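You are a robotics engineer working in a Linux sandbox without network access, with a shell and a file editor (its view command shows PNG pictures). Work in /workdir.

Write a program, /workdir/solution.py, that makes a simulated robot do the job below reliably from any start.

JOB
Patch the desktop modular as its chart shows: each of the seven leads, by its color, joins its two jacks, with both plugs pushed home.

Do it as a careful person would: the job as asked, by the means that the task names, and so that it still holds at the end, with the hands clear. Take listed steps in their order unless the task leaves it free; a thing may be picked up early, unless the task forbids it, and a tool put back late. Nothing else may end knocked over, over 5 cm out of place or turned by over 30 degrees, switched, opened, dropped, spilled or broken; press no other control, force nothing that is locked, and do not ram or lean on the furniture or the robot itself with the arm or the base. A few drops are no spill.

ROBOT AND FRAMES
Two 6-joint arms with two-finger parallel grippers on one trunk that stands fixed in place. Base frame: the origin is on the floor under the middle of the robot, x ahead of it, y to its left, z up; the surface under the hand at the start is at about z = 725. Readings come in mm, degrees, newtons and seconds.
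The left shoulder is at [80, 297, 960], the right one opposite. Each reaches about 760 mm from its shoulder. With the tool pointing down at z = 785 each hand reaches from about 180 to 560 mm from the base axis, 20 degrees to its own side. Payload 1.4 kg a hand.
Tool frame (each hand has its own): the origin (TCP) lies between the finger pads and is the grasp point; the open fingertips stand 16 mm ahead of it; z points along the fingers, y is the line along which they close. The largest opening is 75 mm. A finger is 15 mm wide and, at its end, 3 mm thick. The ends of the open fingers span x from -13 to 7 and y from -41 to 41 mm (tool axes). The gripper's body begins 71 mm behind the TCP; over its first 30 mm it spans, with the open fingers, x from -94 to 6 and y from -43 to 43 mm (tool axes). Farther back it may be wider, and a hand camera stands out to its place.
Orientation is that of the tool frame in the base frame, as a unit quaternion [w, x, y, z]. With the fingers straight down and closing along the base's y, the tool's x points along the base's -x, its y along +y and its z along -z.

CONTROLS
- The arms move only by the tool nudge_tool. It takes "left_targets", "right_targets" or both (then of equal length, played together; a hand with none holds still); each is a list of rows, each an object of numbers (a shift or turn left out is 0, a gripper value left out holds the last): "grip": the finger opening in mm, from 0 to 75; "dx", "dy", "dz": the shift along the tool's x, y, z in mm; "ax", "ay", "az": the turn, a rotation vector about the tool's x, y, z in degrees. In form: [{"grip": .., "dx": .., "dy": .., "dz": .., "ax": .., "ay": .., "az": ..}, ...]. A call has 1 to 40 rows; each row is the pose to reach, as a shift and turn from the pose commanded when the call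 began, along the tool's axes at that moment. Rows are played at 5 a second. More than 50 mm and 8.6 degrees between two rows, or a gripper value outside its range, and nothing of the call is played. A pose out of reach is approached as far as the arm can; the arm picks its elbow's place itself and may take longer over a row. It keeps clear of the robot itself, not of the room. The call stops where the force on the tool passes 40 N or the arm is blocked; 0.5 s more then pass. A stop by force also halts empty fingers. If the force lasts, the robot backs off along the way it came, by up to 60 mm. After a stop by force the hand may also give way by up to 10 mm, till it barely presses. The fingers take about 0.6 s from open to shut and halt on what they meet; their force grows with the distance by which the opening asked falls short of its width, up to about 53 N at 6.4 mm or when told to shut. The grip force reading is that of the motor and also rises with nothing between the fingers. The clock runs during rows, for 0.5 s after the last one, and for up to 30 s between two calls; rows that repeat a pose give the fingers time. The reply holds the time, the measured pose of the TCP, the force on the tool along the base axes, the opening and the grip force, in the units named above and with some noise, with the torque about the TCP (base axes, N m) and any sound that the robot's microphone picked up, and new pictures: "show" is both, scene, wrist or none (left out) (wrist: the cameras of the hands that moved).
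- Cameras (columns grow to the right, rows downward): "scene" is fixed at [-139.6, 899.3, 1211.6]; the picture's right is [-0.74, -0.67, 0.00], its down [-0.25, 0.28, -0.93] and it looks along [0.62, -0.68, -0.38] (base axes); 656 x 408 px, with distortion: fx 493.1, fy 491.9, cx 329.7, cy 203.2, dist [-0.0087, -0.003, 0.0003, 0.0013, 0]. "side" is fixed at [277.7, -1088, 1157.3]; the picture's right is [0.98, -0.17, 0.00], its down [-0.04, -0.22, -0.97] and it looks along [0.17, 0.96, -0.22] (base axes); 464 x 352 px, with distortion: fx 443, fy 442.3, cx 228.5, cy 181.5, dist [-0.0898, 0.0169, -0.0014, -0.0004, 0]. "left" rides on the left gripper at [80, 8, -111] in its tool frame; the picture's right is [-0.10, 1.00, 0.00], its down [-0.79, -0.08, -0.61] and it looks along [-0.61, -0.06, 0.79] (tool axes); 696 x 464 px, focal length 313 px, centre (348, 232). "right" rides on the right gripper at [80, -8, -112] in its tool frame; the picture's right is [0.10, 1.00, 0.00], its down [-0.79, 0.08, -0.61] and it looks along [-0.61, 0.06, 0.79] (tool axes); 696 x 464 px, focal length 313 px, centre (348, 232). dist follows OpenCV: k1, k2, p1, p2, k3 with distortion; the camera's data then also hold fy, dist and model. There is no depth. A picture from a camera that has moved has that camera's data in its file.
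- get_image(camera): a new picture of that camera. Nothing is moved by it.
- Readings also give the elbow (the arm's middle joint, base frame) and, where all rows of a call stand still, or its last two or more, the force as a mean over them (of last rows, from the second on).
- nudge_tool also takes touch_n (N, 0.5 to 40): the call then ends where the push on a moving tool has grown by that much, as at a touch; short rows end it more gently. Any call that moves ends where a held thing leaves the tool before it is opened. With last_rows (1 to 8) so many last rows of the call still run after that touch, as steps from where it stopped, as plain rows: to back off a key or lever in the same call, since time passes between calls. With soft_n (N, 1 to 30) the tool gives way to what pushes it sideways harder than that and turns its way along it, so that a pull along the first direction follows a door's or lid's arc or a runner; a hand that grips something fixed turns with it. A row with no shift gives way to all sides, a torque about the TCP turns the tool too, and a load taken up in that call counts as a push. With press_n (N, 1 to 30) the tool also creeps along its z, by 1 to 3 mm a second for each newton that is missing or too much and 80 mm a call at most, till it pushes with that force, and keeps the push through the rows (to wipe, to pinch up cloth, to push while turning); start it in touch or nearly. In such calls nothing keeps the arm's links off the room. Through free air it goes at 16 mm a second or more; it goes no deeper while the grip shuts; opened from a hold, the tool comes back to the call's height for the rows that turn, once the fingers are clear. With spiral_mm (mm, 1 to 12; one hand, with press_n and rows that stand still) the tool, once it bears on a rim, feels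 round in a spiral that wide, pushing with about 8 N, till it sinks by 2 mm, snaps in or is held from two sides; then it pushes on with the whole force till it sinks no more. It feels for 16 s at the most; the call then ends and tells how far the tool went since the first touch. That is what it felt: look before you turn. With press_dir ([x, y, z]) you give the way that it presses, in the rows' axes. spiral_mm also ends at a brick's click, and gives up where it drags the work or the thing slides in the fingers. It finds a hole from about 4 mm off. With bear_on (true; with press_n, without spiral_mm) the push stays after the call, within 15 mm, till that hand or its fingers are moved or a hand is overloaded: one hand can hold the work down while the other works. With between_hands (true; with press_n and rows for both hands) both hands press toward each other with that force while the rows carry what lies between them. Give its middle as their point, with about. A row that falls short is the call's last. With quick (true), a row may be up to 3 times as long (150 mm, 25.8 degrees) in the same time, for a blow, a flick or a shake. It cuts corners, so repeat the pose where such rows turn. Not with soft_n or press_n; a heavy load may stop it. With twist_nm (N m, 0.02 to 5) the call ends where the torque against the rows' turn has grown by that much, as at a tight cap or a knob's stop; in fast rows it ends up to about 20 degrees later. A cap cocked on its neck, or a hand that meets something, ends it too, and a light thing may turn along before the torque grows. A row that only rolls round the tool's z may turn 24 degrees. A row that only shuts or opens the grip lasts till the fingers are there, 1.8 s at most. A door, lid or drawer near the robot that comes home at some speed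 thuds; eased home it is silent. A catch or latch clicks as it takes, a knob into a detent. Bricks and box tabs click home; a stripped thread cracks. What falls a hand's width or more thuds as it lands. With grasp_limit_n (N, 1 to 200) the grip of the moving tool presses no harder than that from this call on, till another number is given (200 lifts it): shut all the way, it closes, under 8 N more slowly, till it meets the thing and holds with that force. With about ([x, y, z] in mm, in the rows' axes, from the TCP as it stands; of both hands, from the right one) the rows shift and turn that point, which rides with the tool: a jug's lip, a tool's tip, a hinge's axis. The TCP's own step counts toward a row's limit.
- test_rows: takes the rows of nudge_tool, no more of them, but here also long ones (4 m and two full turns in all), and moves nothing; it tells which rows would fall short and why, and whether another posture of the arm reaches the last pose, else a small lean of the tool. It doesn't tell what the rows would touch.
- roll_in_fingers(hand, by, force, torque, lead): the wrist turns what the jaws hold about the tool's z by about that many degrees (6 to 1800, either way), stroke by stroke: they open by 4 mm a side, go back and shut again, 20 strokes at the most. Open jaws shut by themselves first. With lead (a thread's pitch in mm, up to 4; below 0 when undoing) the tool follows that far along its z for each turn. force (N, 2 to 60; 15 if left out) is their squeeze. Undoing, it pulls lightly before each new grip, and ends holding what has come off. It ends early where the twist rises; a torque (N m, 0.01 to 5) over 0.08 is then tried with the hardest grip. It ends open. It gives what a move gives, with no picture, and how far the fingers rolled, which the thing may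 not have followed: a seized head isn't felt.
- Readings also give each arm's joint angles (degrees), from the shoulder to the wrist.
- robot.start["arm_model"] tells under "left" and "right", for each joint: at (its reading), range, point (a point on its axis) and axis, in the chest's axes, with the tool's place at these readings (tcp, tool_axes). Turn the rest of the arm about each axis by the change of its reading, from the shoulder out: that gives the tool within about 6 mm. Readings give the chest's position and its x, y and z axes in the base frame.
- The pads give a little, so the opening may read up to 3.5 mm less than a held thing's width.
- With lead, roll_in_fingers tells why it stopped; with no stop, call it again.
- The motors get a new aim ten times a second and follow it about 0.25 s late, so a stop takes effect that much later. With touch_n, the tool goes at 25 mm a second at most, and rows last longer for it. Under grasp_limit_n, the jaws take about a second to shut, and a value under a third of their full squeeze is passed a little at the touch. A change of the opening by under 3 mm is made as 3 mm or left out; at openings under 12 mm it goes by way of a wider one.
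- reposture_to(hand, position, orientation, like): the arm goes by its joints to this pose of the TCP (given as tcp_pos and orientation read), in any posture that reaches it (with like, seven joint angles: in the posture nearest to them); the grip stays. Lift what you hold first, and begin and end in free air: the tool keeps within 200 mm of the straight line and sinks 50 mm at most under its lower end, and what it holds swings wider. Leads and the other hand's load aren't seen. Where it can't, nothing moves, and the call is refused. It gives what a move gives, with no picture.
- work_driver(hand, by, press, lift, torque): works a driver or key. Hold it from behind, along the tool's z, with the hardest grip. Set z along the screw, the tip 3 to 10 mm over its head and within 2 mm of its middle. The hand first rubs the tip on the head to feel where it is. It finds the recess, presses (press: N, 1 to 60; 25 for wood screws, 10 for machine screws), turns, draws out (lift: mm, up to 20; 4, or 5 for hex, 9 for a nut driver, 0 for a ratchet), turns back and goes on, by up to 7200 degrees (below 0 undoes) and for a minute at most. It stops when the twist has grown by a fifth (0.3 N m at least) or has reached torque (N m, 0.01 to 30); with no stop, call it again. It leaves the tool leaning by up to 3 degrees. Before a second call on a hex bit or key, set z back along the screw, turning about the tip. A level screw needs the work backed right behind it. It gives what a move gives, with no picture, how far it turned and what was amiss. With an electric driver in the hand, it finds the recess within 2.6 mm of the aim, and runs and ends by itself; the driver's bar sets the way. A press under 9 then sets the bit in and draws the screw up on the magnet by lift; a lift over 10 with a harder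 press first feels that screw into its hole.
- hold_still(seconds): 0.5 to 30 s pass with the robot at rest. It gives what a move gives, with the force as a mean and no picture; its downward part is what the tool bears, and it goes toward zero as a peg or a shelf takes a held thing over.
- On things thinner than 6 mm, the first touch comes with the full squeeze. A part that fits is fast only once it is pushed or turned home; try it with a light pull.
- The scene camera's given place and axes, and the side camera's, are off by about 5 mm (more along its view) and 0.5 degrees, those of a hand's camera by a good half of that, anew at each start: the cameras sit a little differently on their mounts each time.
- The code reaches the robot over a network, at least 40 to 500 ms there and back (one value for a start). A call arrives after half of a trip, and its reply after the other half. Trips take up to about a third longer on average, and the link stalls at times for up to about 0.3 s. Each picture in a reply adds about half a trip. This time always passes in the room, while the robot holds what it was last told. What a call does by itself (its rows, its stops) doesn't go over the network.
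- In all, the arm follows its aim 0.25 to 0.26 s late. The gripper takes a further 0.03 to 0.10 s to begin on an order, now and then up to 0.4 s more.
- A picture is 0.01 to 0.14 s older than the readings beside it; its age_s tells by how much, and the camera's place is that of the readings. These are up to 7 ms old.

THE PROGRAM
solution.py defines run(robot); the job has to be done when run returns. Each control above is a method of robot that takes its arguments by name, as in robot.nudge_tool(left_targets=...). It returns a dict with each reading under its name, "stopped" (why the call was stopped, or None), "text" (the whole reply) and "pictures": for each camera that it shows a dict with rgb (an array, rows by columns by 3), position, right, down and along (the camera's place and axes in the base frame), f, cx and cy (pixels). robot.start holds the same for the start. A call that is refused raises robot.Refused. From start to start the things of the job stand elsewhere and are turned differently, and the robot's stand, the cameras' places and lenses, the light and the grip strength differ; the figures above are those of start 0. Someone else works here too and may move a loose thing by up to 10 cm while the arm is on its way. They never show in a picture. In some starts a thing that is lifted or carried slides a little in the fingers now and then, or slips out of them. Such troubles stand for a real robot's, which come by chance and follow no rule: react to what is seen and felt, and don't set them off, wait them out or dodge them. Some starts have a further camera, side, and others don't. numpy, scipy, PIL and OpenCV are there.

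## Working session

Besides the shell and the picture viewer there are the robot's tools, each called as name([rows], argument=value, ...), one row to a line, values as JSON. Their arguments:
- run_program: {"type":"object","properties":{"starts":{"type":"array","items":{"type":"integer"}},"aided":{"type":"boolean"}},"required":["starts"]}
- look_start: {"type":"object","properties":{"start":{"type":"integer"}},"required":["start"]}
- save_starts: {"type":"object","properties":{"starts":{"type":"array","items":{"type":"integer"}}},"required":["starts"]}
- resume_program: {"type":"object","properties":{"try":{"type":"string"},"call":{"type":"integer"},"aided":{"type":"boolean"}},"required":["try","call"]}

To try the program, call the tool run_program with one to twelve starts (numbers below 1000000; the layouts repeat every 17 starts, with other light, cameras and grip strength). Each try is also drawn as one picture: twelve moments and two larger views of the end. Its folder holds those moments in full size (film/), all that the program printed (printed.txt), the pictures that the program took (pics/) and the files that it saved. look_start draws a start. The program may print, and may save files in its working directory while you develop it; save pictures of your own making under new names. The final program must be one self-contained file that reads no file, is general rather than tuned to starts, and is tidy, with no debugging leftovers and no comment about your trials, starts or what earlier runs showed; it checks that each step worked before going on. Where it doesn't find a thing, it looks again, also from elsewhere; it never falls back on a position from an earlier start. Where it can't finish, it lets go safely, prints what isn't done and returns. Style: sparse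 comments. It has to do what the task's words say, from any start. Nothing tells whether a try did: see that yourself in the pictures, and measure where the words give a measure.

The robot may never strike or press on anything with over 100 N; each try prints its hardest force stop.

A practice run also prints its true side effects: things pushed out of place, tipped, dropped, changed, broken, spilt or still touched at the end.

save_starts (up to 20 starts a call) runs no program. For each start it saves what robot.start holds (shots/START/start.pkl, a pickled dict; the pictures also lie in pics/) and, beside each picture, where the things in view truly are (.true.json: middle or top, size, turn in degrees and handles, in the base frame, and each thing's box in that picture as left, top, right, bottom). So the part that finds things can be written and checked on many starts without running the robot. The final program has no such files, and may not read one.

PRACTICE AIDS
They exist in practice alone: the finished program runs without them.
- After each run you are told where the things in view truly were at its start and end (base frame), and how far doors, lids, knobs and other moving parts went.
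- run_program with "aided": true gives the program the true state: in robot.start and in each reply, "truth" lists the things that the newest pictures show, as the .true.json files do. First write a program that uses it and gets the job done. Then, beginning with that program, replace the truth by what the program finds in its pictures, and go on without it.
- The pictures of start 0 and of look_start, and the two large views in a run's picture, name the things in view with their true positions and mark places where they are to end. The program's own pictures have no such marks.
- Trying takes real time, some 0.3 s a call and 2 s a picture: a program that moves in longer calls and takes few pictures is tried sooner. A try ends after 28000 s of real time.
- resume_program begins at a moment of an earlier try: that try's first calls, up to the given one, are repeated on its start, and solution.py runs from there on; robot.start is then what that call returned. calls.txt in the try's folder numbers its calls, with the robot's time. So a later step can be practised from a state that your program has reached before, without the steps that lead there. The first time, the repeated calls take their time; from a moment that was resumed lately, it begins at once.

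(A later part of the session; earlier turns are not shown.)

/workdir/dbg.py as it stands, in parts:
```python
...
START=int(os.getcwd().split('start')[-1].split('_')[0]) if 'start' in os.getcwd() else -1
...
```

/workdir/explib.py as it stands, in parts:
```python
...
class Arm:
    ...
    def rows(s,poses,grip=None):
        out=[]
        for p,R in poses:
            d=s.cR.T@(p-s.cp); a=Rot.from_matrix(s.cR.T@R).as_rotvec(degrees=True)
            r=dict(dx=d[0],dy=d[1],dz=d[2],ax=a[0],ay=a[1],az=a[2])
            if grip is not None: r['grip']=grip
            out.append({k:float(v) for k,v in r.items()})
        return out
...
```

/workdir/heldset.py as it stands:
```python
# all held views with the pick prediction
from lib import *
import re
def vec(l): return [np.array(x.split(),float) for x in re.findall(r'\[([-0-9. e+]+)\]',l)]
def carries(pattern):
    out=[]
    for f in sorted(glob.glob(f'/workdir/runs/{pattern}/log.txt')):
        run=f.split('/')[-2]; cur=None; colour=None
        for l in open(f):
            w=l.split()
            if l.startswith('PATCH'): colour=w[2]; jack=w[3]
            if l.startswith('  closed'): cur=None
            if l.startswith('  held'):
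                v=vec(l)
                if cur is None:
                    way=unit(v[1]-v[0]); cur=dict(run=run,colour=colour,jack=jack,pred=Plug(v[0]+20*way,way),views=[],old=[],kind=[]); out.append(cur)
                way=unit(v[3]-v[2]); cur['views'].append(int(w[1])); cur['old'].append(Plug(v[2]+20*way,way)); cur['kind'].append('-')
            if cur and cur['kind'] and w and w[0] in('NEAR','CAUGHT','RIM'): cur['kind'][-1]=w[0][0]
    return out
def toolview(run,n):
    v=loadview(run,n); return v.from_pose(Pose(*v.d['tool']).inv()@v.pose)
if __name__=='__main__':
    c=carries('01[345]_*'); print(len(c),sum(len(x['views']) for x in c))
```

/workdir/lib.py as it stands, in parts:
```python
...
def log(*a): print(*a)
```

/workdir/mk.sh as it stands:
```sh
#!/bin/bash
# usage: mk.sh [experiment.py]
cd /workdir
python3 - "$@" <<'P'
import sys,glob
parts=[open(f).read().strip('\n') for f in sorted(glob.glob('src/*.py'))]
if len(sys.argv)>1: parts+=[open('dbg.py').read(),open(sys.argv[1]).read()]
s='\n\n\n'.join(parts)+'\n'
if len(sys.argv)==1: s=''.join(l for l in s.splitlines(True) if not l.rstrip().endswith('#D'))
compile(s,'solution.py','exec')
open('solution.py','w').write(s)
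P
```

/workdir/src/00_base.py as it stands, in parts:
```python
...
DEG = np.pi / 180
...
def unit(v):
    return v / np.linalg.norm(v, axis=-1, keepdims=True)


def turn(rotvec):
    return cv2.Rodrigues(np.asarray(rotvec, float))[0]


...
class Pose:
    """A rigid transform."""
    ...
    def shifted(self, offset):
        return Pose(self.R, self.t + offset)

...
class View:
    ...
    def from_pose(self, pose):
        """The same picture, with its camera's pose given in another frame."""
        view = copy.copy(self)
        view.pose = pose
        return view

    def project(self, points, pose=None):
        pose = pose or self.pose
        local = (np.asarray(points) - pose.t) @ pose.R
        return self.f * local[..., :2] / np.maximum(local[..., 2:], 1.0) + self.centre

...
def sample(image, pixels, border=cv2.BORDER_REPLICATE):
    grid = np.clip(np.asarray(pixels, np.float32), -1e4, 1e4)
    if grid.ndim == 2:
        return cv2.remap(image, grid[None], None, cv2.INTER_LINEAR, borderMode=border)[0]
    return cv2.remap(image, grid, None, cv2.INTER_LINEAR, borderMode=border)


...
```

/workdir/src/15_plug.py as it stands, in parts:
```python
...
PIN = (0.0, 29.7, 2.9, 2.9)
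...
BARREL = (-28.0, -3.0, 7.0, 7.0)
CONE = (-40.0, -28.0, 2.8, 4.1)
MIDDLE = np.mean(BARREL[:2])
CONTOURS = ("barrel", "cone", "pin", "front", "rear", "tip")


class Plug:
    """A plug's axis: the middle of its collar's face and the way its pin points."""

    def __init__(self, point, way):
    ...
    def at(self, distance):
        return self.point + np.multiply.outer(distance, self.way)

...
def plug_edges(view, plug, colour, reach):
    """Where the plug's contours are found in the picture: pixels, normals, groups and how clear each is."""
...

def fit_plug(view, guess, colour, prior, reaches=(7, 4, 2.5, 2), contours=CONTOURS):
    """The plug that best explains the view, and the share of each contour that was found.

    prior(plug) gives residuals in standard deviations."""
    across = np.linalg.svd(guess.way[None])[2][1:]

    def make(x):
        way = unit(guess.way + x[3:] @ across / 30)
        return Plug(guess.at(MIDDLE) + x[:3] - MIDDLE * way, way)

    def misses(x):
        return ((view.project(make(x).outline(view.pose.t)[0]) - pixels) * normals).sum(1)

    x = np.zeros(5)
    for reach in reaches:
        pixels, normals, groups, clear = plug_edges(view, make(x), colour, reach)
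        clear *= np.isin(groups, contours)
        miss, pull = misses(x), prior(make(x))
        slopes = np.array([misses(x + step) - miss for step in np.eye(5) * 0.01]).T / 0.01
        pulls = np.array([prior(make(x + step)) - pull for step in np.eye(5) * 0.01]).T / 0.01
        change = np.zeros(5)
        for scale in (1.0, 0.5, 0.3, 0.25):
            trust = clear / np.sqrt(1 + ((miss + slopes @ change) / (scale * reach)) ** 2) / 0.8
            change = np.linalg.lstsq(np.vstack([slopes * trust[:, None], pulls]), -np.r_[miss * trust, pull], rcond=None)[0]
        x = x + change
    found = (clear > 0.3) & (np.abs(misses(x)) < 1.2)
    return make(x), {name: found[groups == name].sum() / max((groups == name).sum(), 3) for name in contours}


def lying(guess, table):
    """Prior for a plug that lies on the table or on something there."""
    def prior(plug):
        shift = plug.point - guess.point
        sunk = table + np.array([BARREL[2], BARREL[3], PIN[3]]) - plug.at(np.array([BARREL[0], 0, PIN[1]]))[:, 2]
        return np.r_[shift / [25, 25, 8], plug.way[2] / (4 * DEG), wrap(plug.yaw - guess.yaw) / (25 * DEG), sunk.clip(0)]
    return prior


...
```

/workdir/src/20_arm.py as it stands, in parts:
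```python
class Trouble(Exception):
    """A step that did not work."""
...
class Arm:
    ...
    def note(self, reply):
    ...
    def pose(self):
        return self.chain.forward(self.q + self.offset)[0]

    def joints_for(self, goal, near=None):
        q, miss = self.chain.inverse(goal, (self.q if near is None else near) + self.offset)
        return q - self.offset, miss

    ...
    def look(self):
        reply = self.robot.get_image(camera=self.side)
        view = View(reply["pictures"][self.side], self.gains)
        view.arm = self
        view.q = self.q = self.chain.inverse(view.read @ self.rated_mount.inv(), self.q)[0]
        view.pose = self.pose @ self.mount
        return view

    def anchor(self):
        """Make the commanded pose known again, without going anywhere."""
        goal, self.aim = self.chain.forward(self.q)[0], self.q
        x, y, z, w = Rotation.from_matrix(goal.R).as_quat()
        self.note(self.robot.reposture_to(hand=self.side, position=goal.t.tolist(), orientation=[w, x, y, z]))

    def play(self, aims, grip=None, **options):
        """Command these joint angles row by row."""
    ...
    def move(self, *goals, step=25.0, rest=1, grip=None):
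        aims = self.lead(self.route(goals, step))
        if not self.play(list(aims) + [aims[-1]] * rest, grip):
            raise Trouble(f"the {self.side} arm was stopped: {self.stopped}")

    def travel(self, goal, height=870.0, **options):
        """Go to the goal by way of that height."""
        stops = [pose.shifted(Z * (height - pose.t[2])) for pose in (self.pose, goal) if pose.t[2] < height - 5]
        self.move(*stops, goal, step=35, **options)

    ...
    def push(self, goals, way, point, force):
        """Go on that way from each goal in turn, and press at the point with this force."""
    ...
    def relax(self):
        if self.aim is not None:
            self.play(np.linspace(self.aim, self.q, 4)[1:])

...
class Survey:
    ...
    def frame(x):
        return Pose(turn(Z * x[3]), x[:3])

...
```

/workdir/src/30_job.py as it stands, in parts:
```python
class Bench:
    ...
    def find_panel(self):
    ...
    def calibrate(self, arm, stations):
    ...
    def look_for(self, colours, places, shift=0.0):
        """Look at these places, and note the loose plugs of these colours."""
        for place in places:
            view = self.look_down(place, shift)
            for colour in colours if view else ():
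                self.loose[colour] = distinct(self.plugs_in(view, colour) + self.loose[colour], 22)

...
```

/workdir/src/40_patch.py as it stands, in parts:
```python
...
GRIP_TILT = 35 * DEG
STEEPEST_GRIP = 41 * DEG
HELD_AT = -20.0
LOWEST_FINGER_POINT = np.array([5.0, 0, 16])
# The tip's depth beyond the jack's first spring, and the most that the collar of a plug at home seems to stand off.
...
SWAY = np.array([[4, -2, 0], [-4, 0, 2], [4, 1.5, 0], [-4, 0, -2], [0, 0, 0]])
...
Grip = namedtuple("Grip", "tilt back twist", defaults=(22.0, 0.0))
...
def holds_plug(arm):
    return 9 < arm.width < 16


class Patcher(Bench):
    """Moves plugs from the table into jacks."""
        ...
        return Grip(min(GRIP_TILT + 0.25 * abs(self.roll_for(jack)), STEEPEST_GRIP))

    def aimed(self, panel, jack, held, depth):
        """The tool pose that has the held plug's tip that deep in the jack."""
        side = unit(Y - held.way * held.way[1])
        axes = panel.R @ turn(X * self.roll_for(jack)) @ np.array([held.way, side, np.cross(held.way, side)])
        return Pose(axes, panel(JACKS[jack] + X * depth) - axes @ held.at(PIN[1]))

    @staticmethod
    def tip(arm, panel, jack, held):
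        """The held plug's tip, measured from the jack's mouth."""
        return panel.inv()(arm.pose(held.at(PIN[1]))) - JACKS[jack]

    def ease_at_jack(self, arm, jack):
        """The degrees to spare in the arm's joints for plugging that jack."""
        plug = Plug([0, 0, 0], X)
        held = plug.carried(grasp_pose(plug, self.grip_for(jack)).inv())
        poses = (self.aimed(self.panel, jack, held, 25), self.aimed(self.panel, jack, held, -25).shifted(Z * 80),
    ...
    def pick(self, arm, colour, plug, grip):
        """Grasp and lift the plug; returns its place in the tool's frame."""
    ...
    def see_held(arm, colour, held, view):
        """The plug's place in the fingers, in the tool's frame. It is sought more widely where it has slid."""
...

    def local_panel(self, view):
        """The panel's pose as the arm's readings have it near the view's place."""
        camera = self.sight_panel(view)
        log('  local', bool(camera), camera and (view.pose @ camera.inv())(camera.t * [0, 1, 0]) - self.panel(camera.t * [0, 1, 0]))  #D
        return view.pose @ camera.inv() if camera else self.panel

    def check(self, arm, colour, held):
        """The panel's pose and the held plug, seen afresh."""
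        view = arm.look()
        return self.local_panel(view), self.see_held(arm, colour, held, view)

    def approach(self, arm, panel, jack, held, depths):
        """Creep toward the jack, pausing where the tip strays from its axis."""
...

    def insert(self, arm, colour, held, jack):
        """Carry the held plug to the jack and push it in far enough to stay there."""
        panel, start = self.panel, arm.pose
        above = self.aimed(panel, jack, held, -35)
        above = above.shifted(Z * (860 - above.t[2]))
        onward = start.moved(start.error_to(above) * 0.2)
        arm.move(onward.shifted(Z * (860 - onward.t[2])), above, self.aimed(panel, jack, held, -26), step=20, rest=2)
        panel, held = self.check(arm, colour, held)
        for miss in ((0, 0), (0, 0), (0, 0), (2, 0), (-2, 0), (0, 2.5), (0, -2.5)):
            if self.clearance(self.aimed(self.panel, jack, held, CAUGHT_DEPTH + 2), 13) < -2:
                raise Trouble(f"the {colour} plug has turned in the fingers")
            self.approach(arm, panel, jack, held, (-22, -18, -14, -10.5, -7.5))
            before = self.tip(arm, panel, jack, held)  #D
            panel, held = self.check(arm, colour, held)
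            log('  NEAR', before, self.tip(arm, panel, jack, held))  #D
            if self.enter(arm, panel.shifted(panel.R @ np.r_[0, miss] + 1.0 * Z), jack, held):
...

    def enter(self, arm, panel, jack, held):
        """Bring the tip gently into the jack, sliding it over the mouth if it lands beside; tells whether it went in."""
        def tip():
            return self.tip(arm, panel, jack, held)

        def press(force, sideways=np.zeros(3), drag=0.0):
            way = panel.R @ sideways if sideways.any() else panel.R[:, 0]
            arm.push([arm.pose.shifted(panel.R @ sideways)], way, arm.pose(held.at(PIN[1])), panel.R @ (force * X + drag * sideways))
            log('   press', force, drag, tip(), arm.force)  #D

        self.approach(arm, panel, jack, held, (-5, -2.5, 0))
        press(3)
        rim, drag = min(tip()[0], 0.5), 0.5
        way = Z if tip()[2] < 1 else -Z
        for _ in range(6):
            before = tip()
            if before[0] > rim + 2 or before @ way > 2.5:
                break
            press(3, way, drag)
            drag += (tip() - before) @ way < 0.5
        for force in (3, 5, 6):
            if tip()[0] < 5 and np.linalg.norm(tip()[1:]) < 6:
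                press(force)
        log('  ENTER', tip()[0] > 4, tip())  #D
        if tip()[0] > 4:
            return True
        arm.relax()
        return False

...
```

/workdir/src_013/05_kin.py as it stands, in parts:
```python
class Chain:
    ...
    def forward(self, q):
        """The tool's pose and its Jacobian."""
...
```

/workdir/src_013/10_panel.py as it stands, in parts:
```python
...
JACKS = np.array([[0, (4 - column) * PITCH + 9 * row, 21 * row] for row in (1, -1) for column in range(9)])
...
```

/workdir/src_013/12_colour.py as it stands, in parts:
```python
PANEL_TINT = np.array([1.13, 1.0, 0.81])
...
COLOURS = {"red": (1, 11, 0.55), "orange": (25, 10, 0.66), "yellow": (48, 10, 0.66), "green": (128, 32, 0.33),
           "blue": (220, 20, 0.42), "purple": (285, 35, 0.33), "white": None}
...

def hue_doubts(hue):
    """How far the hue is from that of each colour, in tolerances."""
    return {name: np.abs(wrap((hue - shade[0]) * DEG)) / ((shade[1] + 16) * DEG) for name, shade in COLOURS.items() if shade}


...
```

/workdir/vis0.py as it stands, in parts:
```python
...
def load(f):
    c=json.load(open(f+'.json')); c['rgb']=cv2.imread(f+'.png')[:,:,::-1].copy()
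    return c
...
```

```bash
cd /workdir && python3 - <<'E'
import re
p='src/15_plug.py'; s=open(p).read()
s=s.replace('''CONTOURS = ("barrel", "cone", "pin", "front", "rear", "tip")
''','''CONTOURS = ("barrel", "cone", "pin", "front", "rear", "tip")
# Arcs that show on a plug seen from behind: place, radius, angles from the eye's side, and whether its colour ends there.
ARCS = [(CONE[0], 3.0, np.linspace(-80, 80, 7), False), (CONE[1], CONE[3], np.linspace(-80, 80, 9), False),
        (BARREL[0], 6.8, np.linspace(-70, 70, 13), False), (BARREL[1], BARREL[3], np.linspace(-55, 55, 11), True),
        (BARREL[0], BARREL[2], np.r_[-150:-100:5j, 100:150:5j], True)]
''')
s=s.replace('''def fit_plug(view, guess, colour, prior, reaches=(7, 4, 2.5, 2), contours=CONTOURS):''','''def fit_plug(view, guess, colour, prior):''')
s=s.replace('''    for reach in reaches:
        pixels, normals, groups, clear = plug_edges(view, make(x), colour, reach)
        clear *= np.isin(groups, contours)
''','''    for reach in (7, 4, 2.5, 2):
        pixels, normals, groups, clear = plug_edges(view, make(x), colour, reach)
''')
s=s.replace("for name in contours}","for name in CONTOURS}")
s=s.replace('''def lying(guess, table):''','''def relative_slopes(image, floor):
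    """Each channel's gradient to the right and downward, in parts of the steepest one nearby."""
    slopes = np.stack([np.atleast_3d(cv2.Sobel(image, cv2.CV_32F, dx, 1 - dx, scale=1 / 8)) for dx in (1, 0)])
    return slopes / (cv2.dilate(np.sqrt((slopes ** 2).sum((0, 3))), np.ones((5, 5), np.uint8)) + floor)[..., None]


def fit_held(view, colour, grasped):
    """The plug between the fingers, which may have slid or turned since it was grasped. All is in the tool's frame."""
    shading, tinting = relative_slopes(np.log(view.smooth + 15), 0.04), relative_slopes(tint_of(view.smooth, colour), 1.5)
    pitches, slides, lifts = grid = np.meshgrid(np.arange(-18, 18.1, 0.75), np.arange(-6, 6.1, 2), np.arange(-7, 5.1, 0.25), indexing="ij")
    up = np.cross(grasped.way, Y)

    def placed(pitch, slide, lift):
        way = turn(Y * pitch * DEG) @ grasped.way
        return Plug(grasped.at(MIDDLE + slide) + lift * up - MIDDLE * way, way)

    shifts = np.outer(slides[0], grasped.way) + np.outer(lifts[0], up)
    score = -3 * np.log1p(((pitches / 2.5) ** 2 + (slides / 1.5) ** 2 + ((lifts + 1) / 1.5) ** 2) / 4)
    for layer, pitch in zip(score, pitches[:, 0, 0]):
        plug = placed(pitch, 0, 0)
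        side = unit(np.cross(plug.way, view.pose.t - plug.point))
        for along, radius, angles, coloured in ARCS:
            out = np.outer(np.cos(angles * DEG), np.cross(side, plug.way)) + np.outer(np.sin(angles * DEG), side)
            points = plug.at(along) + radius * out
            normals = unit(view.project(points + 0.1 * out) - view.project(points))
            pixels = view.project(points + shifts[:, None])
            slope = sum(np.atleast_3d(sample(field, pixels)) * normal[:, None]
                        for field, normal in zip(tinting if coloured else shading, normals.T))
            layer += ((slope.clip(None, 0) if coloured else slope) ** 2).sum((1, 2)).reshape(layer.shape)
    weights = np.exp(score - score.max())
    log('  fit', np.round([np.average(values, weights=weights) for values in grid], 1), round(score.max(), 1))  #D
    return placed(*(np.average(values, weights=weights) for values in grid))


def lying(guess, table):''')
open(p,'w').write(s)
p='src/12_colour.py'; s=open(p).read()
s=s.replace('''def hue_doubts(hue):''','''def tint_of(rgb, colour):
    """How much more of a lead's colour each pixel has than the panel would. White counts as bluish."""
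    pure = cv2.cvtColor(np.float32([[[(COLOURS[colour] or (215,))[0], 1, 1]]]), cv2.COLOR_HSV2RGB)[0, 0]
    way = unit(pure - pure.mean())
    return rgb @ np.float32(way - PANEL_TINT @ way / PANEL_TINT.sum())


def hue_doubts(hue):''')
open(p,'w').write(s)
p='src/40_patch.py'; s=open(p).read()
a=s.index("    @staticmethod\n    def see_held"); b=s.index("    def local_panel")
s=s[:a]+s[b:]
s=s.replace('''    def check(self, arm, colour, held):
        """The panel's pose and the held plug, seen afresh."""
        view = arm.look()
        return self.local_panel(view), self.see_held(arm, colour, held, view)
''','''    def check(self, arm, colour, grasped):
        """The panel's pose and the plug's place in the fingers, seen afresh."""
        if not holds_plug(arm):
            raise Trouble(f"the {colour} plug has slipped in the fingers")
        view = arm.look()
        held = fit_held(view.from_pose(arm.mount), colour, grasped)
        log('  held', view.n, arm.width, 'pred', grasped.at(-20), grasped.at(30), 'seen', held.at(-20), held.at(30))  #D
        return self.local_panel(view), held
''')
s=s.replace("HELD_AT = -20.0\n","")
a=s.index("    def insert("); b=s.index("    def enter(")
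t=s[a:b].replace("def insert(self, arm, colour, held, jack)","def insert(self, arm, colour, grasped, jack)").replace("self.check(arm, colour, held)","self.check(arm, colour, grasped)")
t=t.replace("above = self.aimed(panel, jack, held, -35)","above = self.aimed(panel, jack, grasped, -35)").replace("above, self.aimed(panel, jack, held, -26), step=20","above, self.aimed(panel, jack, grasped, -26), step=20")
s=s[:a]+t+s[b:]
open(p,'w').write(s)
E
cat > t29.py <<'E'
from heldset import *
import lib; lib.log=lambda *a:None
D=pickle.load(open('heldS.pkl','rb')); rows=[]; t=time.time()
for d in D[::2]:
    h=Plug(*d['pred']); P=[fit_held(toolview(d['run'],d['views'][j]),d['colour'],h) for j in (0,1,d['k'])]
    rows.append([(p.at(29.7)-h.at(29.7))@np.cross(p.way,Y) for p in P]+[(p.point-d['mouth'])@np.cross(p.way,Y) for p in P]+[(P[0].point-h.point)@h.way])
r=np.array(rows); print(np.median(r,0),np.percentile(abs(r[:,0]-r[:,1]),[50,80,95]),np.percentile(abs(r[:,5]),[50,80,95]),(time.time()-t)/r.size*7/3)
E
python3 t29.py
cat > t30.py <<'E'
import numpy as np,glob,sys
np.set_printoptions(precision=2,suppress=True,linewidth=200)
for f in sorted(glob.glob(f'runs/{sys.argv[1]}*/joints.txt')):
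    for side in('left','right'):
        A=np.array([l.split()[3:] for l in open(f) if l.startswith('creep '+side)],float)
        if len(A)<30: continue
        q0,a0,a,q=A[:,:6],A[:,6:12],A[:,12:18],A[:,18:]
        mv=q-q0; lag=a-q
        up=[np.median(lag[mv[:,j]>.15,j]) if (mv[:,j]>.15).sum()>3 else np.nan for j in range(6)]; dn=[np.median(lag[mv[:,j]<-.15,j]) if (mv[:,j]<-.15).sum()>3 else np.nan for j in range(6)]
        sd=[np.std(lag[abs(mv[:,j])>.15,j]-np.where(mv[:,j]>0,up[j],dn[j])[abs(mv[:,j])>.15]) for j in range(6)]
        print(f[9:17],side[0],len(A),'play',(np.array(up)-dn)/2,'bias',(np.array(up)+dn)/2,'sd',np.array(sd))
E
python3 t30.py 015
```

```text
[-0.46 -0.41  0.2  -0.78 -0.71 -0.17  0.33] [0.14 0.46 0.77] [0.4  0.7  1.95] 0.17983698050181074
start101 l 181 play [0.3  1.07 0.78 1.01 0.74 0.69] bias [ 0.    0.01 -0.23 -0.08  0.02 -0.03] sd [0.2  0.48 0.43 0.49 0.5  0.2 ]
start101 r 93 play [0.32 1.23 0.89 1.   0.87 0.58] bias [-0.1   0.01 -0.35 -0.1   0.08 -0.08] sd [0.14 0.24 0.32 0.6  0.24 0.24]
start108 l 373 play [0.27 1.39 0.98 0.99 0.65 0.53] bias [-0.02 -0.06 -0.33 -0.22 -0.   -0.02] sd [0.09 0.17 0.26 0.42 0.35 0.14]
start111 l 167 play [0.29 1.24 0.78 1.09 0.66 0.56] bias [-0.1  -0.07 -0.18 -0.27 -0.08 -0.06] sd [0.13 0.2  0.28 0.55 0.42 0.31]
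start111 r 79 play [ nan 1.22 0.85 0.83 0.87 0.76] bias [  nan -0.07 -0.24 -0.01  0.03 -0.09] sd [ nan 0.22 0.29 0.44 0.21 0.26]
start112 l 659 play [0.34 1.38 0.94 1.04 0.63 0.63] bias [-0.09 -0.32 -0.01 -0.31 -0.07 -0.03] sd [0.19 0.52 0.5  0.6  0.49 0.3 ]
start114 l 249 play [0.26 1.3  0.96 1.   0.89 0.62] bias [ 0.07 -0.3  -0.1   0.18 -0.36  0.17] sd [0.21 0.41 0.4  0.7  0.58 0.47]
start114 r 134 play [0.33 1.53 0.94 0.83 0.93 0.62] bias [-0.01 -0.47 -0.15 -0.16  0.15 -0.03] sd [0.14 0.33 0.4  0.49 0.37 0.28]
start115 l 299 play [0.4  1.38 1.05 0.9  0.82 0.55] bias [-0.22 -0.13 -0.27  0.42  0.3   0.18] sd [0.2  0.58 0.64 0.7  0.49 0.34]
start115 r 122 play [0.44 1.78 0.95 0.8  0.91 0.72] bias [ 0.24 -0.76 -0.03 -0.03  0.02  0.01] sd [0.12 0.23 0.26 0.61 0.24 0.29]
start116 l 388 play [0.28 1.46 0.86 1.   0.95 0.6 ] bias [-0.02 -0.61  0.14  0.29 -0.52  0.25] sd [0.2  0.53 0.6  0.77 0.64 0.41]
start116 r 50 play [ nan 1.07 0.81 0.72  nan 0.55] bias [  nan -0.18  0.23 -0.01   nan -0.05] sd [ nan 0.25 0.38 0.5   nan 0.35]
start117 l 275 play [-1.25  1.15  0.98  0.88  0.54  0.64] bias [-1.74 -0.06 -0.21  0.04 -0.08  0.02] sd [1.06 1.77 0.75 3.04 1.52 0.41]
start117 r 42 play [0.3   nan 0.84 0.84 0.37 0.74] bias [ 0.32   nan  0.24 -0.08 -1.01  0.25] sd [0.14  nan 0.4  0.77 0.31 0.27]
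```

```bash
cd /workdir && cat > e14.py <<'E'
def aim_of(arm,goal,way,point,force):
    q = arm.joints_for(goal)[0]
    onward = arm.joints_for(goal.shifted(3 * way), q)[0] - q
    wrench = np.r_[force, np.cross(point - goal.t, force)]
    spring = arm.chain.forward(q + arm.offset)[1].T @ wrench / arm.STIFFNESS
    return q + arm.PLAY * np.clip(onward / (0.1 * DEG), -1, 1) + spring
def trial(J,arm,panel,jack,held,name):
    tip=lambda: J.tip(arm,panel,jack,held)
    ahead,mouth=panel.R[:,0],panel(JACKS[jack])
    if name=='old': return J.enter(arm,panel,jack,held)
    J.approach(arm,panel,jack,held,(-5,-2.5,0))
    log('  TOUCH',tip())
    def press(force):
        arm.push([arm.pose],ahead,arm.pose(held.at(PIN[1])),force*ahead); log('   press',force,tip(),arm.force)
    if name=='spiral':
        row=dict(dx=0.,dy=0.,dz=0.)
        way=arm.chain.forward(arm.aim)[0].R.T@arm.chain.forward(arm.q)[0].R@held.way
        arm.note(arm.robot.nudge_tool(**{arm.side+'_targets':[row]*5},press_n=4,spiral_mm=4,press_dir=way.tolist())); arm.aim=None
        log('   spiral',tip(),arm.force); arm.anchor(); return
    press(3)
    for k in range(3):
        if tip()[0]>4.5: break
        goal=J.aimed(panel,jack,held,max(tip()[0],0)+.5); f=3+k
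        if name=='sway':
            arm.push([Pose(turn(panel.R@s*DEG),mouth)@goal.shifted(-mouth) for s in SWAY],ahead,mouth,f*ahead)
        if name=='circle':
            aims=[]
            for a in np.arange(0,12)*60*DEG:
                d=panel.R@[0,np.cos(a),np.sin(a)]; t=panel.R@[0,-np.sin(a),np.cos(a)]; s=(.6+.5*k)*(1-a/(5*np.pi))
                aims.append(aim_of(arm,goal.shifted(d*s),unit(d+.5*t),mouth,f*ahead+s*d))
            arm.play(aims+[aim_of(arm,goal,ahead,mouth,f*ahead)]*2)
        if name=='dither':
            base=aim_of(arm,goal,0*ahead,mouth,(f+2)*ahead)
            ph=np.array([0,0,0,0,1,0]); amp=1.6+.4*k
            arm.play([base+arm.PLAY*amp*(1-i/14)*(-1)**((i+ph)//2)*[1,0,0,1,1,0]+arm.PLAY*amp*.7*(1-i/14)*(-1)**(i//2)*[0,1,1,0,0,0] for i in range(12)]+[base]*2)
        if name=='centre':
            t=tip()*[0,1,1]; arm.push([goal],unit(ahead*.5-panel.R@t),mouth,f*ahead-panel.R@t*.8)
        if name=='press': press(f+1)
        else: log('   '+name,f,tip(),arm.force)
    if tip()[0]<5.5: press(6)
    arm.relax()
def run(robot):
    J=Patcher(robot); rng=np.random.default_rng(START)
    try:
        J.find_panel()
        J.calibrate(J.left, [(170, 170, 900, -25, 35), (100, 190, 860, 0, 25, 15), (90, 60, 850, 10, 45),(90, -120, 850, 0, 30, -15), (170, -150, 900, 20, 35)])
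        J.look_for(['orange'],[J.panel([-115,170,0])])
        arm=J.left
        plug=min(J.loose['orange'],key=lambda p:abs(p.yaw))
        grasped=J.pick(arm,'orange',plug,Grip(GRIP_TILT))
        panel,held=J.panel,grasped
        for jack in (12,1,14,3,10):
            above=J.aimed(panel,jack,held,-35); arm.travel(above,830)
            for name in rng.permutation(['old','spiral','sway','circle','dither','centre','press']):
                arm.move(J.aimed(panel,jack,held,-24),step=8,rest=2)
                J.approach(arm,panel,jack,held,(-20,-16,-12,-7.5))
                panel,held=J.check(arm,'orange',grasped)
                miss=np.r_[0,rng.normal(0,.8,2)]
                trial(J,arm,panel.shifted(panel.R@miss),jack,held,name)
                arm.relax()
                p2,seen=J.check(arm,'orange',grasped)
                log('TRIAL',name,jack,miss,J.tip(arm,panel,jack,held),J.tip(arm,p2,jack,seen))
                for force in (4,7,10,13,16):
                    d=J.tip(arm,panel,jack,held)[0]
                    if d<8: break
                    arm.push([J.aimed(panel,jack,held,d-4)],-panel.R[:,0],panel(JACKS[jack]),-force*panel.R[:,0])
                    log('   pull',force,J.tip(arm,panel,jack,held),arm.force)
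            arm.move(J.aimed(panel,jack,held,-30),step=8,rest=2)
    except Exception: log(traceback.format_exc()); print('crash')
E
./mk.sh e14.py
```

```text
(no output)
```

run_program(starts=[108,102,101,106,117,112])

```text
start 108: the program ran to its end; ended at 913 s after 597 calls; force stops 0; side effects: pb orange lead a is still touched; picture: runs/016_start108/film.png
truly, at the start (base frame, mm): red synth lead middle [329.0, 609.0, 740.0]; red synth plug middle [454.0, 622.0, 744.0], turned -92.0 degrees; red synth plug middle [452.0, 585.0, 744.0], turned -93.0 degrees; orange synth lead middle [319.0, 387.0, 740.0]; orange synth plug middle [444.0, 400.0, 744.0], turned -92.0 degrees; orange synth plug middle [442.0, 363.0, 744.0], turned -93.0 degrees; yellow synth lead middle [322.0, -142.0, 740.0]; yellow synth plug middle [447.0, -128.0, 744.0], turned -92.0 degrees; yellow synth plug middle [445.0, -165.0, 744.0], turned -92.0 degrees; green synth lead middle [322.0, 461.0, 740.0]; green synth plug middle [447.0, 474.0, 744.0], turned -92.0 degrees; green synth plug middle [446.0, 437.0, 744.0], turned -93.0 degrees; blue synth lead middle [326.0, 535.0, 740.0]; blue synth plug middle [450.0, 548.0, 744.0], turned -92.0 degrees; blue synth plug middle [449.0, 511.0, 744.0], turned -93.0 degrees; purple synth lead middle [328.0, 6.0, 740.0]
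truly, at the end (base frame, mm): red synth lead middle [329.0, 609.0, 740.0]; red synth plug middle [454.0, 622.0, 744.0], turned -92.0 degrees; red synth plug middle [452.0, 585.0, 744.0], turned -93.0 degrees; orange synth lead middle [358.0, 345.0, 737.0]; orange synth plug middle [474.0, 354.0, 756.0], turned -85.0 degrees; orange synth plug middle [488.0, 323.0, 732.0], turned -93.0 degrees; yellow synth lead middle [322.0, -142.0, 740.0]; yellow synth plug middle [447.0, -128.0, 744.0], turned -92.0 degrees; yellow synth plug middle [445.0, -165.0, 744.0], turned -92.0 degrees; green synth lead middle [322.0, 461.0, 740.0]; green synth plug middle [447.0, 474.0, 744.0], turned -92.0 degrees; green synth plug middle [446.0, 437.0, 744.0], turned -93.0 degrees; blue synth lead middle [326.0, 535.0, 740.0]; blue synth plug middle [450.0, 548.0, 744.0], turned -92.0 degrees; blue synth plug middle [449.0, 511.0, 744.0], turned -93.0 degrees; purple synth lead middle [328.0, 6.0, 740.0]

start 102: the program ran to its end; ended at 739 s after 584 calls; force stops 0; side effects: pb orange lead b is still touched; picture: runs/016_start102/film.png
truly, at the start (base frame, mm): red synth lead middle [333.0, 568.0, 740.0]; red synth plug middle [457.0, 582.0, 744.0], turned -92.0 degrees; red synth plug middle [456.0, 545.0, 744.0], turned -92.0 degrees; orange synth lead middle [326.0, 346.0, 740.0]; orange synth plug middle [450.0, 360.0, 744.0], turned -92.0 degrees; orange synth plug middle [449.0, 324.0, 744.0], turned -92.0 degrees; yellow synth lead middle [338.0, -194.0, 740.0]; yellow synth plug middle [462.0, -176.0, 744.0], turned -90.0 degrees; yellow synth plug middle [462.0, -213.0, 744.0], turned -90.0 degrees; green synth lead middle [328.0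, 420.0, 740.0]; green synth plug middle [452.0, 434.0, 744.0], turned -92.0 degrees; green synth plug middle [451.0, 397.0, 744.0], turned -92.0 degrees; blue synth lead middle [330.0, 493.0, 740.0]; blue synth plug middle [455.0, 508.0, 744.0], turned -92.0 degrees; blue synth plug middle [453.0, 471.0, 744.0], turned -92.0 degrees; purple synth lead middle [338.0, -46.0, 740.0]
truly, at the end (base frame, mm): red synth lead middle [333.0, 568.0, 740.0]; red synth plug middle [457.0, 582.0, 744.0], turned -92.0 degrees; red synth plug middle [456.0, 545.0, 744.0], turned -92.0 degrees; orange synth lead middle [372.0, 273.0, 737.0]; orange synth plug middle [454.0, 363.0, 744.0], turned -42.0 degrees; orange synth plug middle [481.0, 320.0, 754.0], turned -85.0 degrees; yellow synth lead middle [338.0, -194.0, 740.0]; yellow synth plug middle [462.0, -176.0, 744.0], turned -90.0 degrees; yellow synth plug middle [462.0, -213.0, 744.0], turned -90.0 degrees; green synth lead middle [328.0, 420.0, 740.0]; green synth plug middle [452.0, 434.0, 744.0], turned -92.0 degrees; green synth plug middle [451.0, 397.0, 744.0], turned -92.0 degrees; blue synth lead middle [330.0, 493.0, 740.0]; blue synth plug middle [455.0, 508.0, 744.0], turned -92.0 degrees; blue synth plug middle [453.0, 471.0, 744.0], turned -92.0 degrees; purple synth lead middle [338.0, -46.0, 740.0]

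start 101: the program ran to its end; ended at 817 s after 615 calls; force stops 0; side effects: pb orange lead a is still touched; pb orange lead b is still touched; picture: runs/016_start101/film.png
truly, at the start (base frame, mm): red synth lead middle [281.0, 467.0, 740.0]; red synth plug middle [405.0, 488.0, 744.0], turned -89.0 degrees; red synth plug middle [405.0, 450.0, 744.0], turned -89.0 degrees; orange synth lead middle [285.0, 245.0, 740.0]; orange synth plug middle [408.0, 265.0, 744.0], turned -89.0 degrees; orange synth plug middle [409.0, 229.0, 744.0], turned -89.0 degrees; yellow synth lead middle [268.0, -294.0, 740.0]; yellow synth plug middle [392.0, -273.0, 744.0], turned -89.0 degrees; yellow synth plug middle [392.0, -310.0, 744.0], turned -89.0 degrees; green synth lead middle [283.0, 319.0, 740.0]; green synth plug middle [407.0, 339.0, 744.0], turned -89.0 degrees; green synth plug middle [408.0, 303.0, 744.0], turned -89.0 degrees; blue synth lead middle [282.0, 393.0, 740.0]; blue synth plug middle [406.0, 414.0, 744.0], turned -89.0 degrees; blue synth plug middle [407.0, 376.0, 744.0], turned -89.0 degrees; purple synth lead middle [266.0, -146.0, 740.0]
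truly, at the end (base frame, mm): red synth lead middle [281.0, 467.0, 740.0]; red synth plug middle [405.0, 488.0, 744.0], turned -89.0 degrees; red synth plug middle [405.0, 450.0, 744.0], turned -89.0 degrees; orange synth lead middle [331.0, 186.0, 735.0]; orange synth plug middle [451.0, 198.0, 756.0], turned -94.0 degrees; orange synth plug middle [445.0, 224.0, 744.0], turned -63.0 degrees; yellow synth lead middle [268.0, -294.0, 740.0]; yellow synth plug middle [392.0, -273.0, 744.0], turned -89.0 degrees; yellow synth plug middle [392.0, -310.0, 744.0], turned -89.0 degrees; green synth lead middle [283.0, 319.0, 740.0]; green synth plug middle [407.0, 339.0, 744.0], turned -89.0 degrees; green synth plug middle [408.0, 303.0, 744.0], turned -89.0 degrees; blue synth lead middle [282.0, 393.0, 740.0]; blue synth plug middle [406.0, 414.0, 744.0], turned -89.0 degrees; blue synth plug middle [407.0, 376.0, 744.0], turned -89.0 degrees; purple synth lead middle [266.0, -146.0, 740.0]

start 106: the program ran to its end; ended at 752 s after 592 calls; force stops 0; side effects: pb orange lead a is still touched; picture: runs/016_start106/film.png
truly, at the start (base frame, mm): red synth lead middle [281.0, 563.0, 740.0]; red synth plug middle [405.0, 577.0, 744.0], turned -92.0 degrees; red synth plug middle [403.0, 540.0, 744.0], turned -92.0 degrees; orange synth lead middle [271.0, 341.0, 740.0]; orange synth plug middle [396.0, 355.0, 744.0], turned -92.0 degrees; orange synth plug middle [395.0, 318.0, 744.0], turned -92.0 degrees; yellow synth lead middle [282.0, -196.0, 740.0]; yellow synth plug middle [406.0, -179.0, 744.0], turned -91.0 degrees; yellow synth plug middle [405.0, -216.0, 744.0], turned -91.0 degrees; green synth lead middle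 [274.0, 415.0, 740.0]; green synth plug middle [399.0, 429.0, 744.0], turned -92.0 degrees; green synth plug middle [397.0, 392.0, 744.0], turned -92.0 degrees; blue synth lead middle [278.0, 489.0, 740.0]; blue synth plug middle [402.0, 503.0, 744.0], turned -92.0 degrees; blue synth plug middle [400.0, 466.0, 744.0], turned -92.0 degrees; purple synth lead middle [284.0, -48.0, 740.0]
truly, at the end (base frame, mm): red synth lead middle [281.0, 563.0, 740.0]; red synth plug middle [405.0, 577.0, 744.0], turned -92.0 degrees; red synth plug middle [404.0, 540.0, 744.0], turned -92.0 degrees; orange synth lead middle [327.0, 319.0, 740.0]; orange synth plug middle [459.0, 314.0, 757.0], turned -93.0 degrees; orange synth plug middle [432.0, 260.0, 732.0], turned -107.0 degrees; yellow synth lead middle [282.0, -196.0, 740.0]; yellow synth plug middle [406.0, -179.0, 744.0], turned -91.0 degrees; yellow synth plug middle [405.0, -216.0, 744.0], turned -91.0 degrees; green synth lead middle [274.0, 415.0, 740.0]; green synth plug middle [399.0, 429.0, 744.0], turned -92.0 degrees; green synth plug middle [398.0, 392.0, 744.0], turned -92.0 degrees; blue synth lead middle [278.0, 489.0, 740.0]; blue synth plug middle [402.0, 503.0, 744.0], turned -92.0 degrees; blue synth plug middle [401.0, 466.0, 744.0], turned -92.0 degrees; purple synth lead middle [284.0, -48.0, 740.0]

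start 117: the program ran to its end; ended at 838 s after 584 calls; force stops 0; side effects: pb orange lead a is still touched; picture: runs/016_start117/film.png
truly, at the start (base frame, mm): red synth lead middle [338.0, 571.0, 740.0]; red synth plug middle [462.0, 589.0, 744.0], turned -90.0 degrees; red synth plug middle [462.0, 552.0, 744.0], turned -90.0 degrees; orange synth lead middle [338.0, 349.0, 740.0]; orange synth plug middle [462.0, 367.0, 744.0], turned -90.0 degrees; orange synth plug middle [462.0, 331.0, 744.0], turned -90.0 degrees; yellow synth lead middle [338.0, -194.0, 740.0]; yellow synth plug middle [462.0, -176.0, 744.0], turned -90.0 degrees; yellow synth plug middle [462.0, -212.0, 744.0], turned -90.0 degrees; green synth lead middle [338.0, 423.0, 740.0]; green synth plug middle [462.0, 441.0, 744.0], turned -90.0 degrees; green synth plug middle [462.0, 405.0, 744.0], turned -90.0 degrees; blue synth lead middle [338.0, 497.0, 740.0]; blue synth plug middle [462.0, 516.0, 744.0], turned -90.0 degrees; blue synth plug middle [462.0, 478.0, 744.0], turned -90.0 degrees; purple synth lead middle [338.0, -46.0, 740.0]
truly, at the end (base frame, mm): red synth lead middle [338.0, 571.0, 740.0]; red synth plug middle [462.0, 589.0, 744.0], turned -90.0 degrees; red synth plug middle [462.0, 552.0, 744.0], turned -90.0 degrees; orange synth lead middle [350.0, 256.0, 732.0]; orange synth plug middle [465.0, 272.0, 756.0], turned -90.0 degrees; orange synth plug middle [464.0, 299.0, 737.0], turned -55.0 degrees; yellow synth lead middle [338.0, -194.0, 740.0]; yellow synth plug middle [462.0, -176.0, 744.0], turned -90.0 degrees; yellow synth plug middle [462.0, -212.0, 744.0], turned -90.0 degrees; green synth lead middle [338.0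, 423.0, 740.0]; green synth plug middle [462.0, 441.0, 744.0], turned -90.0 degrees; green synth plug middle [462.0, 405.0, 744.0], turned -90.0 degrees; blue synth lead middle [338.0, 497.0, 740.0]; blue synth plug middle [462.0, 516.0, 744.0], turned -90.0 degrees; blue synth plug middle [462.0, 478.0, 744.0], turned -90.0 degrees; purple synth lead middle [338.0, -46.0, 740.0]

start 112: the program ran to its end; ended at 753 s after 566 calls; force stops 0; side effects: pb orange lead a is still touched; picture: runs/016_start112/film.png
truly, at the start (base frame, mm): red synth lead middle [270.0, 611.0, 740.0]; red synth plug middle [393.0, 634.0, 744.0], turned -88.0 degrees; red synth plug middle [394.0, 597.0, 744.0], turned -88.0 degrees; orange synth lead middle [277.0, 389.0, 740.0]; orange synth plug middle [400.0, 412.0, 744.0], turned -88.0 degrees; orange synth plug middle [401.0, 375.0, 744.0], turned -88.0 degrees; yellow synth lead middle [279.0, -133.0, 740.0]; yellow synth plug middle [404.0, -115.0, 744.0], turned -90.0 degrees; yellow synth plug middle [403.0, -152.0, 744.0], turned -90.0 degrees; green synth lead middle [274.0, 463.0, 740.0]; green synth plug middle [398.0, 486.0, 744.0], turned -88.0 degrees; green synth plug middle [399.0, 449.0, 744.0], turned -88.0 degrees; blue synth lead middle [272.0, 537.0, 740.0]; blue synth plug middle [395.0, 560.0, 744.0], turned -88.0 degrees; blue synth plug middle [397.0, 523.0, 744.0], turned -88.0 degrees; purple synth lead middle [281.0, 15.0, 740.0]
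truly, at the end (base frame, mm): red synth lead middle [270.0, 611.0, 740.0]; red synth plug middle [393.0, 634.0, 744.0], turned -88.0 degrees; red synth plug middle [394.0, 597.0, 744.0], turned -88.0 degrees; orange synth lead middle [302.0, 298.0, 734.0]; orange synth plug middle [421.0, 313.0, 758.0], turned -92.0 degrees; orange synth plug middle [411.0, 342.0, 737.0], turned -49.0 degrees; yellow synth lead middle [279.0, -133.0, 740.0]; yellow synth plug middle [404.0, -115.0, 744.0], turned -90.0 degrees; yellow synth plug middle [403.0, -152.0, 744.0], turned -90.0 degrees; green synth lead middle [274.0, 463.0, 740.0]; green synth plug middle [398.0, 486.0, 744.0], turned -88.0 degrees; green synth plug middle [399.0, 449.0, 744.0], turned -88.0 degrees; blue synth lead middle [272.0, 537.0, 740.0]; blue synth plug middle [395.0, 560.0, 744.0], turned -88.0 degrees; blue synth plug middle [397.0, 523.0, 744.0], turned -88.0 degrees; purple synth lead middle [281.0, 15.0, 740.0]
```

```bash
cd /workdir
cat > t31.py <<'E'
import re,glob,sys,numpy as np,collections
np.set_printoptions(precision=1,suppress=True,linewidth=200)
def vec(l): return [np.array(x.split(),float) for x in re.findall(r'\[([-0-9. e+]+)\]',l)]
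T=collections.defaultdict(lambda:collections.defaultdict(list)); F=[]
for f in sorted(glob.glob(f'runs/{sys.argv[1]}*/log.txt')):
    touch=None
    for l in open(f):
        if l.startswith('  TOUCH'): touch=vec(l)[0]
        if l.startswith('TRIAL'):
            miss,a,b=vec(l); name=l.split()[1]; T[name][f[14:17]].append(b[0]); F.append((name,f[14:17],l.split()[2],miss[1:],touch,a,b)); touch=None
for name,d in T.items():
    al=np.concatenate(list(d.values())); print(name.ljust(7),(al>3).sum(),len(al),' | '.join(k+' '+' '.join('%.0f'%x for x in v) for k,v in d.items()))
if len(sys.argv)>2:
  for r in sorted(F,key=lambda r:r[0]):
    if r[-1][0]<=3 and r[0] in sys.argv[2:]: print(*r)
E
python3 t31.py 016 sway circle dither spiral centre
```

```text
centre  18 30 101 7 1 0 7 9 | 102 5 7 0 -0 -0 | 106 7 -0 -1 5 7 | 108 2 6 1 7 -1 | 112 6 6 8 4 1 | 117 8 8 -1 7 8
spiral  29 30 101 11 10 9 10 9 | 102 9 9 3 9 5 | 106 10 10 4 9 9 | 108 8 8 8 8 8 | 112 17 11 10 -0 10 | 117 8 10 10 8 8
old     18 30 101 5 0 0 7 -0 | 102 5 7 7 -2 2 | 106 5 -1 1 5 -1 | 108 5 7 5 -3 7 | 112 4 5 0 5 6 | 117 0 7 -1 6 6
dither  26 30 101 9 8 1 9 5 | 102 7 7 7 5 7 | 106 8 6 0 5 5 | 108 -4 6 5 7 7 | 112 6 6 9 7 7 | 117 4 7 -1 6 6
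press   25 30 101 8 7 1 10 9 | 102 7 8 6 5 6 | 106 7 -1 -1 5 7 | 108 6 7 5 7 -1 | 112 5 8 6 6 6 | 117 7 7 -1 8 5
circle  22 30 101 9 0 1 2 4 | 102 8 6 5 6 7 | 106 7 -1 -1 5 5 | 108 7 6 7 7 8 | 112 9 6 6 9 6 | 117 7 8 -1 -1 -1
sway    28 30 101 10 9 6 9 9 | 102 9 7 8 8 7 | 106 9 1 8 9 7 | 108 7 6 8 7 8 | 112 10 10 9 10 9 | 117 9 1 5 9 8
centre 101 1 [-1.3 -1.1] [-2.2 -0.3 -0.5] [ 0.6 -3.3 -3. ] [ 0.9 -0.5 -1.7]
centre 101 14 [0.7 0.7] [-0.8  0.2 -0.2] [ 0.5 -0.8  0.8] [ 0.3 -0.5  0.7]
centre 102 14 [-0.6  0.4] [-0.9  0.4 -0.7] [ 0.1 -1.1 -0.2] [ 0.1 -0.4 -0.7]
centre 102 3 [ 0.4 -1.3] [-1.6  0.  -1.1] [ 0.1  0.6 -2.9] [-0.2  0.5 -3.1]
centre 102 10 [-0.1  0.3] [-1.7 -1.  -1.2] [-0.2  0.  -2.5] [-0.4  0.5 -3.1]
centre 106 1 [-0.1 -0.1] [-0.   1.7  1.1] [-0.2 -0.2 -1.2] [-0.5 -0.3 -0.8]
centre 106 14 [-0.5 -0.4] [-0.9 -0.2 -1. ] [-1.  -1.4 -0.7] [-0.8 -0.7 -5.2]
centre 108 12 [ 0.8 -0.5] [-2.   0.5 -0.2] [ 2.3 -0.3  1.9] [2.2 0.1 1. ]
centre 108 14 [-0.6  1.6] [-1.6 -0.3 -1. ] [ 0.2 -0.5  0.1] [0.5 0.1 0. ]
centre 108 10 [1.1 0.4] [-0.9  0.5 -0.9] [-0.8 -0.6 -0.3] [-1.  -0.3 -1.1]
centre 112 10 [0.9 1.1] [-0.6  0.8  0.6] [1.1 1.6 0.5] [1.2 0.4 0.1]
centre 117 14 [ 1.8 -0.5] [-1.1  0.2  0.8] [-0.5  1.6 -0.4] [-1.   2.4 -1.1]
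circle 101 1 [-0.9  0.2] [-2.2  0.1 -1.3] [ 0.6 -0.9 -1.5] [ 0.2 -1.7 -3.2]
circle 101 14 [1.2 1.2] [ 1.4 -0.5  1.6] [ 1.  -0.2  0.6] [1.1 0.4 2. ]
circle 101 3 [0.4 0.2] [-0.3  1.3 -0.4] [ 1.7 -0.5 -2.7] [ 1.5  0.4 -3. ]
circle 106 1 [0.1 0.8] [-2.5 -1.6 -1.2] [-0.4 -0.7 -0.2] [-0.6 -1.5 -0.3]
circle 106 14 [-1.   0.4] [-1.   1.  -0.5] [-0.5 -0.9  0.8] [-0.8 -0.6 -0.6]
circle 117 14 [0.1 1.2] [-1.4 -0.  -1.6] [-1.1 -1.1  0.3] [-1.2  0.1 -1.6]
circle 117 3 [ 0.7 -0.4] [-1.6 -0.2 -0.2] [-1.1 -0.6 -2.1] [-1.2  0.4 -2.5]
circle 117 10 [0.2 1.2] [-1.4  1.6 -0.9] [-0.9  1.5  0.3] [-1.4 -1.3 -0.8]
dither 101 14 [-0.6 -1.5] [ 0.2 -0.1 -0.7] [ 1.  -1.  -1.7] [ 0.9 -0.2 -2.4]
dither 106 14 [ 0.7 -1. ] [-0.3 -0.1  0.9] [ 0.7  0.3 -4.5] [ 0.3  0.9 -6.2]
dither 108 12 [ 0.9 -1.5] [-3.7  1.5 -3.6] [-3.9  1.4 -4.8] [-4.   2.1 -5. ]
dither 117 14 [ 0.9 -0.3] [-1.2 -0.4 -0.1] [-0.9 -0.5  0.2] [-1.1 -0.1 -1.3]
spiral 112 3 [-0.7 -1.2] [-4.  -0.2 -5.3] [ -0.4  -2.1 -26.2] [ -0.3  -1.2 -26.3]
sway 106 1 [ 2.3 -0.1] [-2.8  0.4 -1.4] [ 1.6  0.5 -6.4] [ 1.2 -0.2 -6.2]
sway 117 1 [-0.6 -0.6] [-1.2  1.3 -2. ] [ 1.7 -1.4 -6.2] [ 1.4  0.1 -6.7]
```

```bash
cd /workdir && grep -h -B2 -A1 "   spiral" runs/016_start1{06,12}/log.txt | grep -v "^--\|  fit" | cut -c1-330 | head -24; grep -h -B9 "TRIAL sway 1 " runs/016_start1{06,17}/log.txt | grep -v "fit\|held\|local"| cut -c1-200; grep -h "   sway" runs/016*/log.txt | awk '{print $2}' | sort | uniq -c
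```

```text
  TOUCH [-0.29  0.6   0.65]
   !! 121.6 left [472.2 220.  772.7] [-0.6 -0.6  1.2] ['the left tool went since the first touch: [9.9, -0.4, 1.5]', 'stopped in row 5 (left hand): it sank and bears again, or is held from two sides; the commanded pose is now the measured one']
   spiral [10.23  0.36 -3.13] [-0.6 -0.6  1.2]
  TOUCH [ 0.4   0.66 -0.09]
   !! 216.2 left [481.6 329.2 814.4] [-9.9  1.2  4.1] ['the left tool went since the first touch: [2.5, -2.4, 1.2]']
   spiral [11.54 -1.14 -6.49] [-9.9  1.2  4.1]
  TOUCH [-0.61 -0.59 -0.24]
   !! 437.2 left [468.9 124.4 787.9] [-9.8  2.9 -3. ] ['the left tool went since the first touch: [-0.6, 1.1, 18.2]']
   spiral [7.67 0.61 8.12] [-9.8  2.9 -3. ]
  TOUCH [-0.78 -1.15  0.06]
   !! 600.8 left [474.8 238.1 816.3] [-0.4  0.   2.2] ['the left tool went since the first touch: [9.6, 0.2, 2.3]', 'stopped in row 5 (left hand): it sank and bears again, or is held from two sides; the commanded pose is now the measured one']
   spiral [ 9.1   0.65 -3.19] [-0.4  0.   2.2]
  TOUCH [-1.32  0.04 -0.73]
   !! 747.2 left [480.1 313.7 777.2] [-10.3   4.8  -0.4] ['the left tool went since the first touch: [1.5, -0.2, 4.9]']
   spiral [10.75  0.52 -2.6 ] [-10.3   4.8  -0.4]
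  TOUCH [-0.35 -0.12 -0.  ]
   !! 116.1 left [446.9 221.2 759.5] [-1.4 -0.6  2.1] ['the left tool went since the first touch: [8.3, -0.9, -0.8]', 'stopped in row 5 (left hand): it sank and bears again, or is held from two sides; the commanded pose is now the measured one']
   spiral [16.96 -1.36 -6.69] [-1.4 -0.6  2.1]
  TOUCH [-1.51  0.06 -2.19]
   !! 212.0 left [444.3 329.1 803.4] [-1.4 -0.5  2.4] ['the left tool went since the first touch: [9.8, -0.9, 2.2]', 'stopped in row 5 (left hand): it sank and bears again, or is held from two sides; the commanded pose is now the measured one']
   spiral [10.68 -1.11 -2.36] [-1.4 -0.5  2.4]
  TOUCH [ 0.64 -1.25  0.27]
   !! 371.0 left [439.4 130.2 767.5] [-7.9  3.5 -2.6] ['the left tool went since the first touch: [1.2, -0.6, 3.0]']
   spiral [10.97 -1.08 -3.08] [-7.9  3.5 -2.6]
  TOUCH [-2.84  0.42 -1.43]
   press 3 [ 0.3  -0.52  0.42] [-7.8  0.   1.6]
   sway 3 [ 0.81 -1.37 -1.56] [-4.9  1.   2.4]
   sway 4 [ 0.79 -0.88 -2.56] [-5.8  0.4  1.3]
   sway 5 [ 2.37 -2.61 -5.54] [-4.8  0.2 -2.5]
   press 6 [ 2.79 -2.89 -6.04] [-8.8  0.  -0.7]
TRIAL sway 1 [ 0.    2.3  -0.12] [ 1.57  0.52 -6.43] [ 1.17 -0.23 -6.22]
--
  TOUCH [-1.23  1.32 -2.05]
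   press 3 [-0.93  1.22 -1.95] [-7.2  0.1  0.6]
   sway 3 [-0.82 -0.95 -1.78] [-2.8 -0.2  2.5]
   sway 4 [-0.38 -0.83 -2.99] [-1.9  0.2  1.8]
   sway 5 [ 1.26 -1.07 -4.02] [-2.9 -0.1  0.4]
   press 6 [ 2.01 -0.87 -5.56] [-7.  -0.9 -1.5]
TRIAL sway 1 [ 0.   -0.58 -0.59] [ 1.68 -1.45 -6.22] [ 1.42  0.05 -6.68]
     30 3
      8 4
      4 5
```

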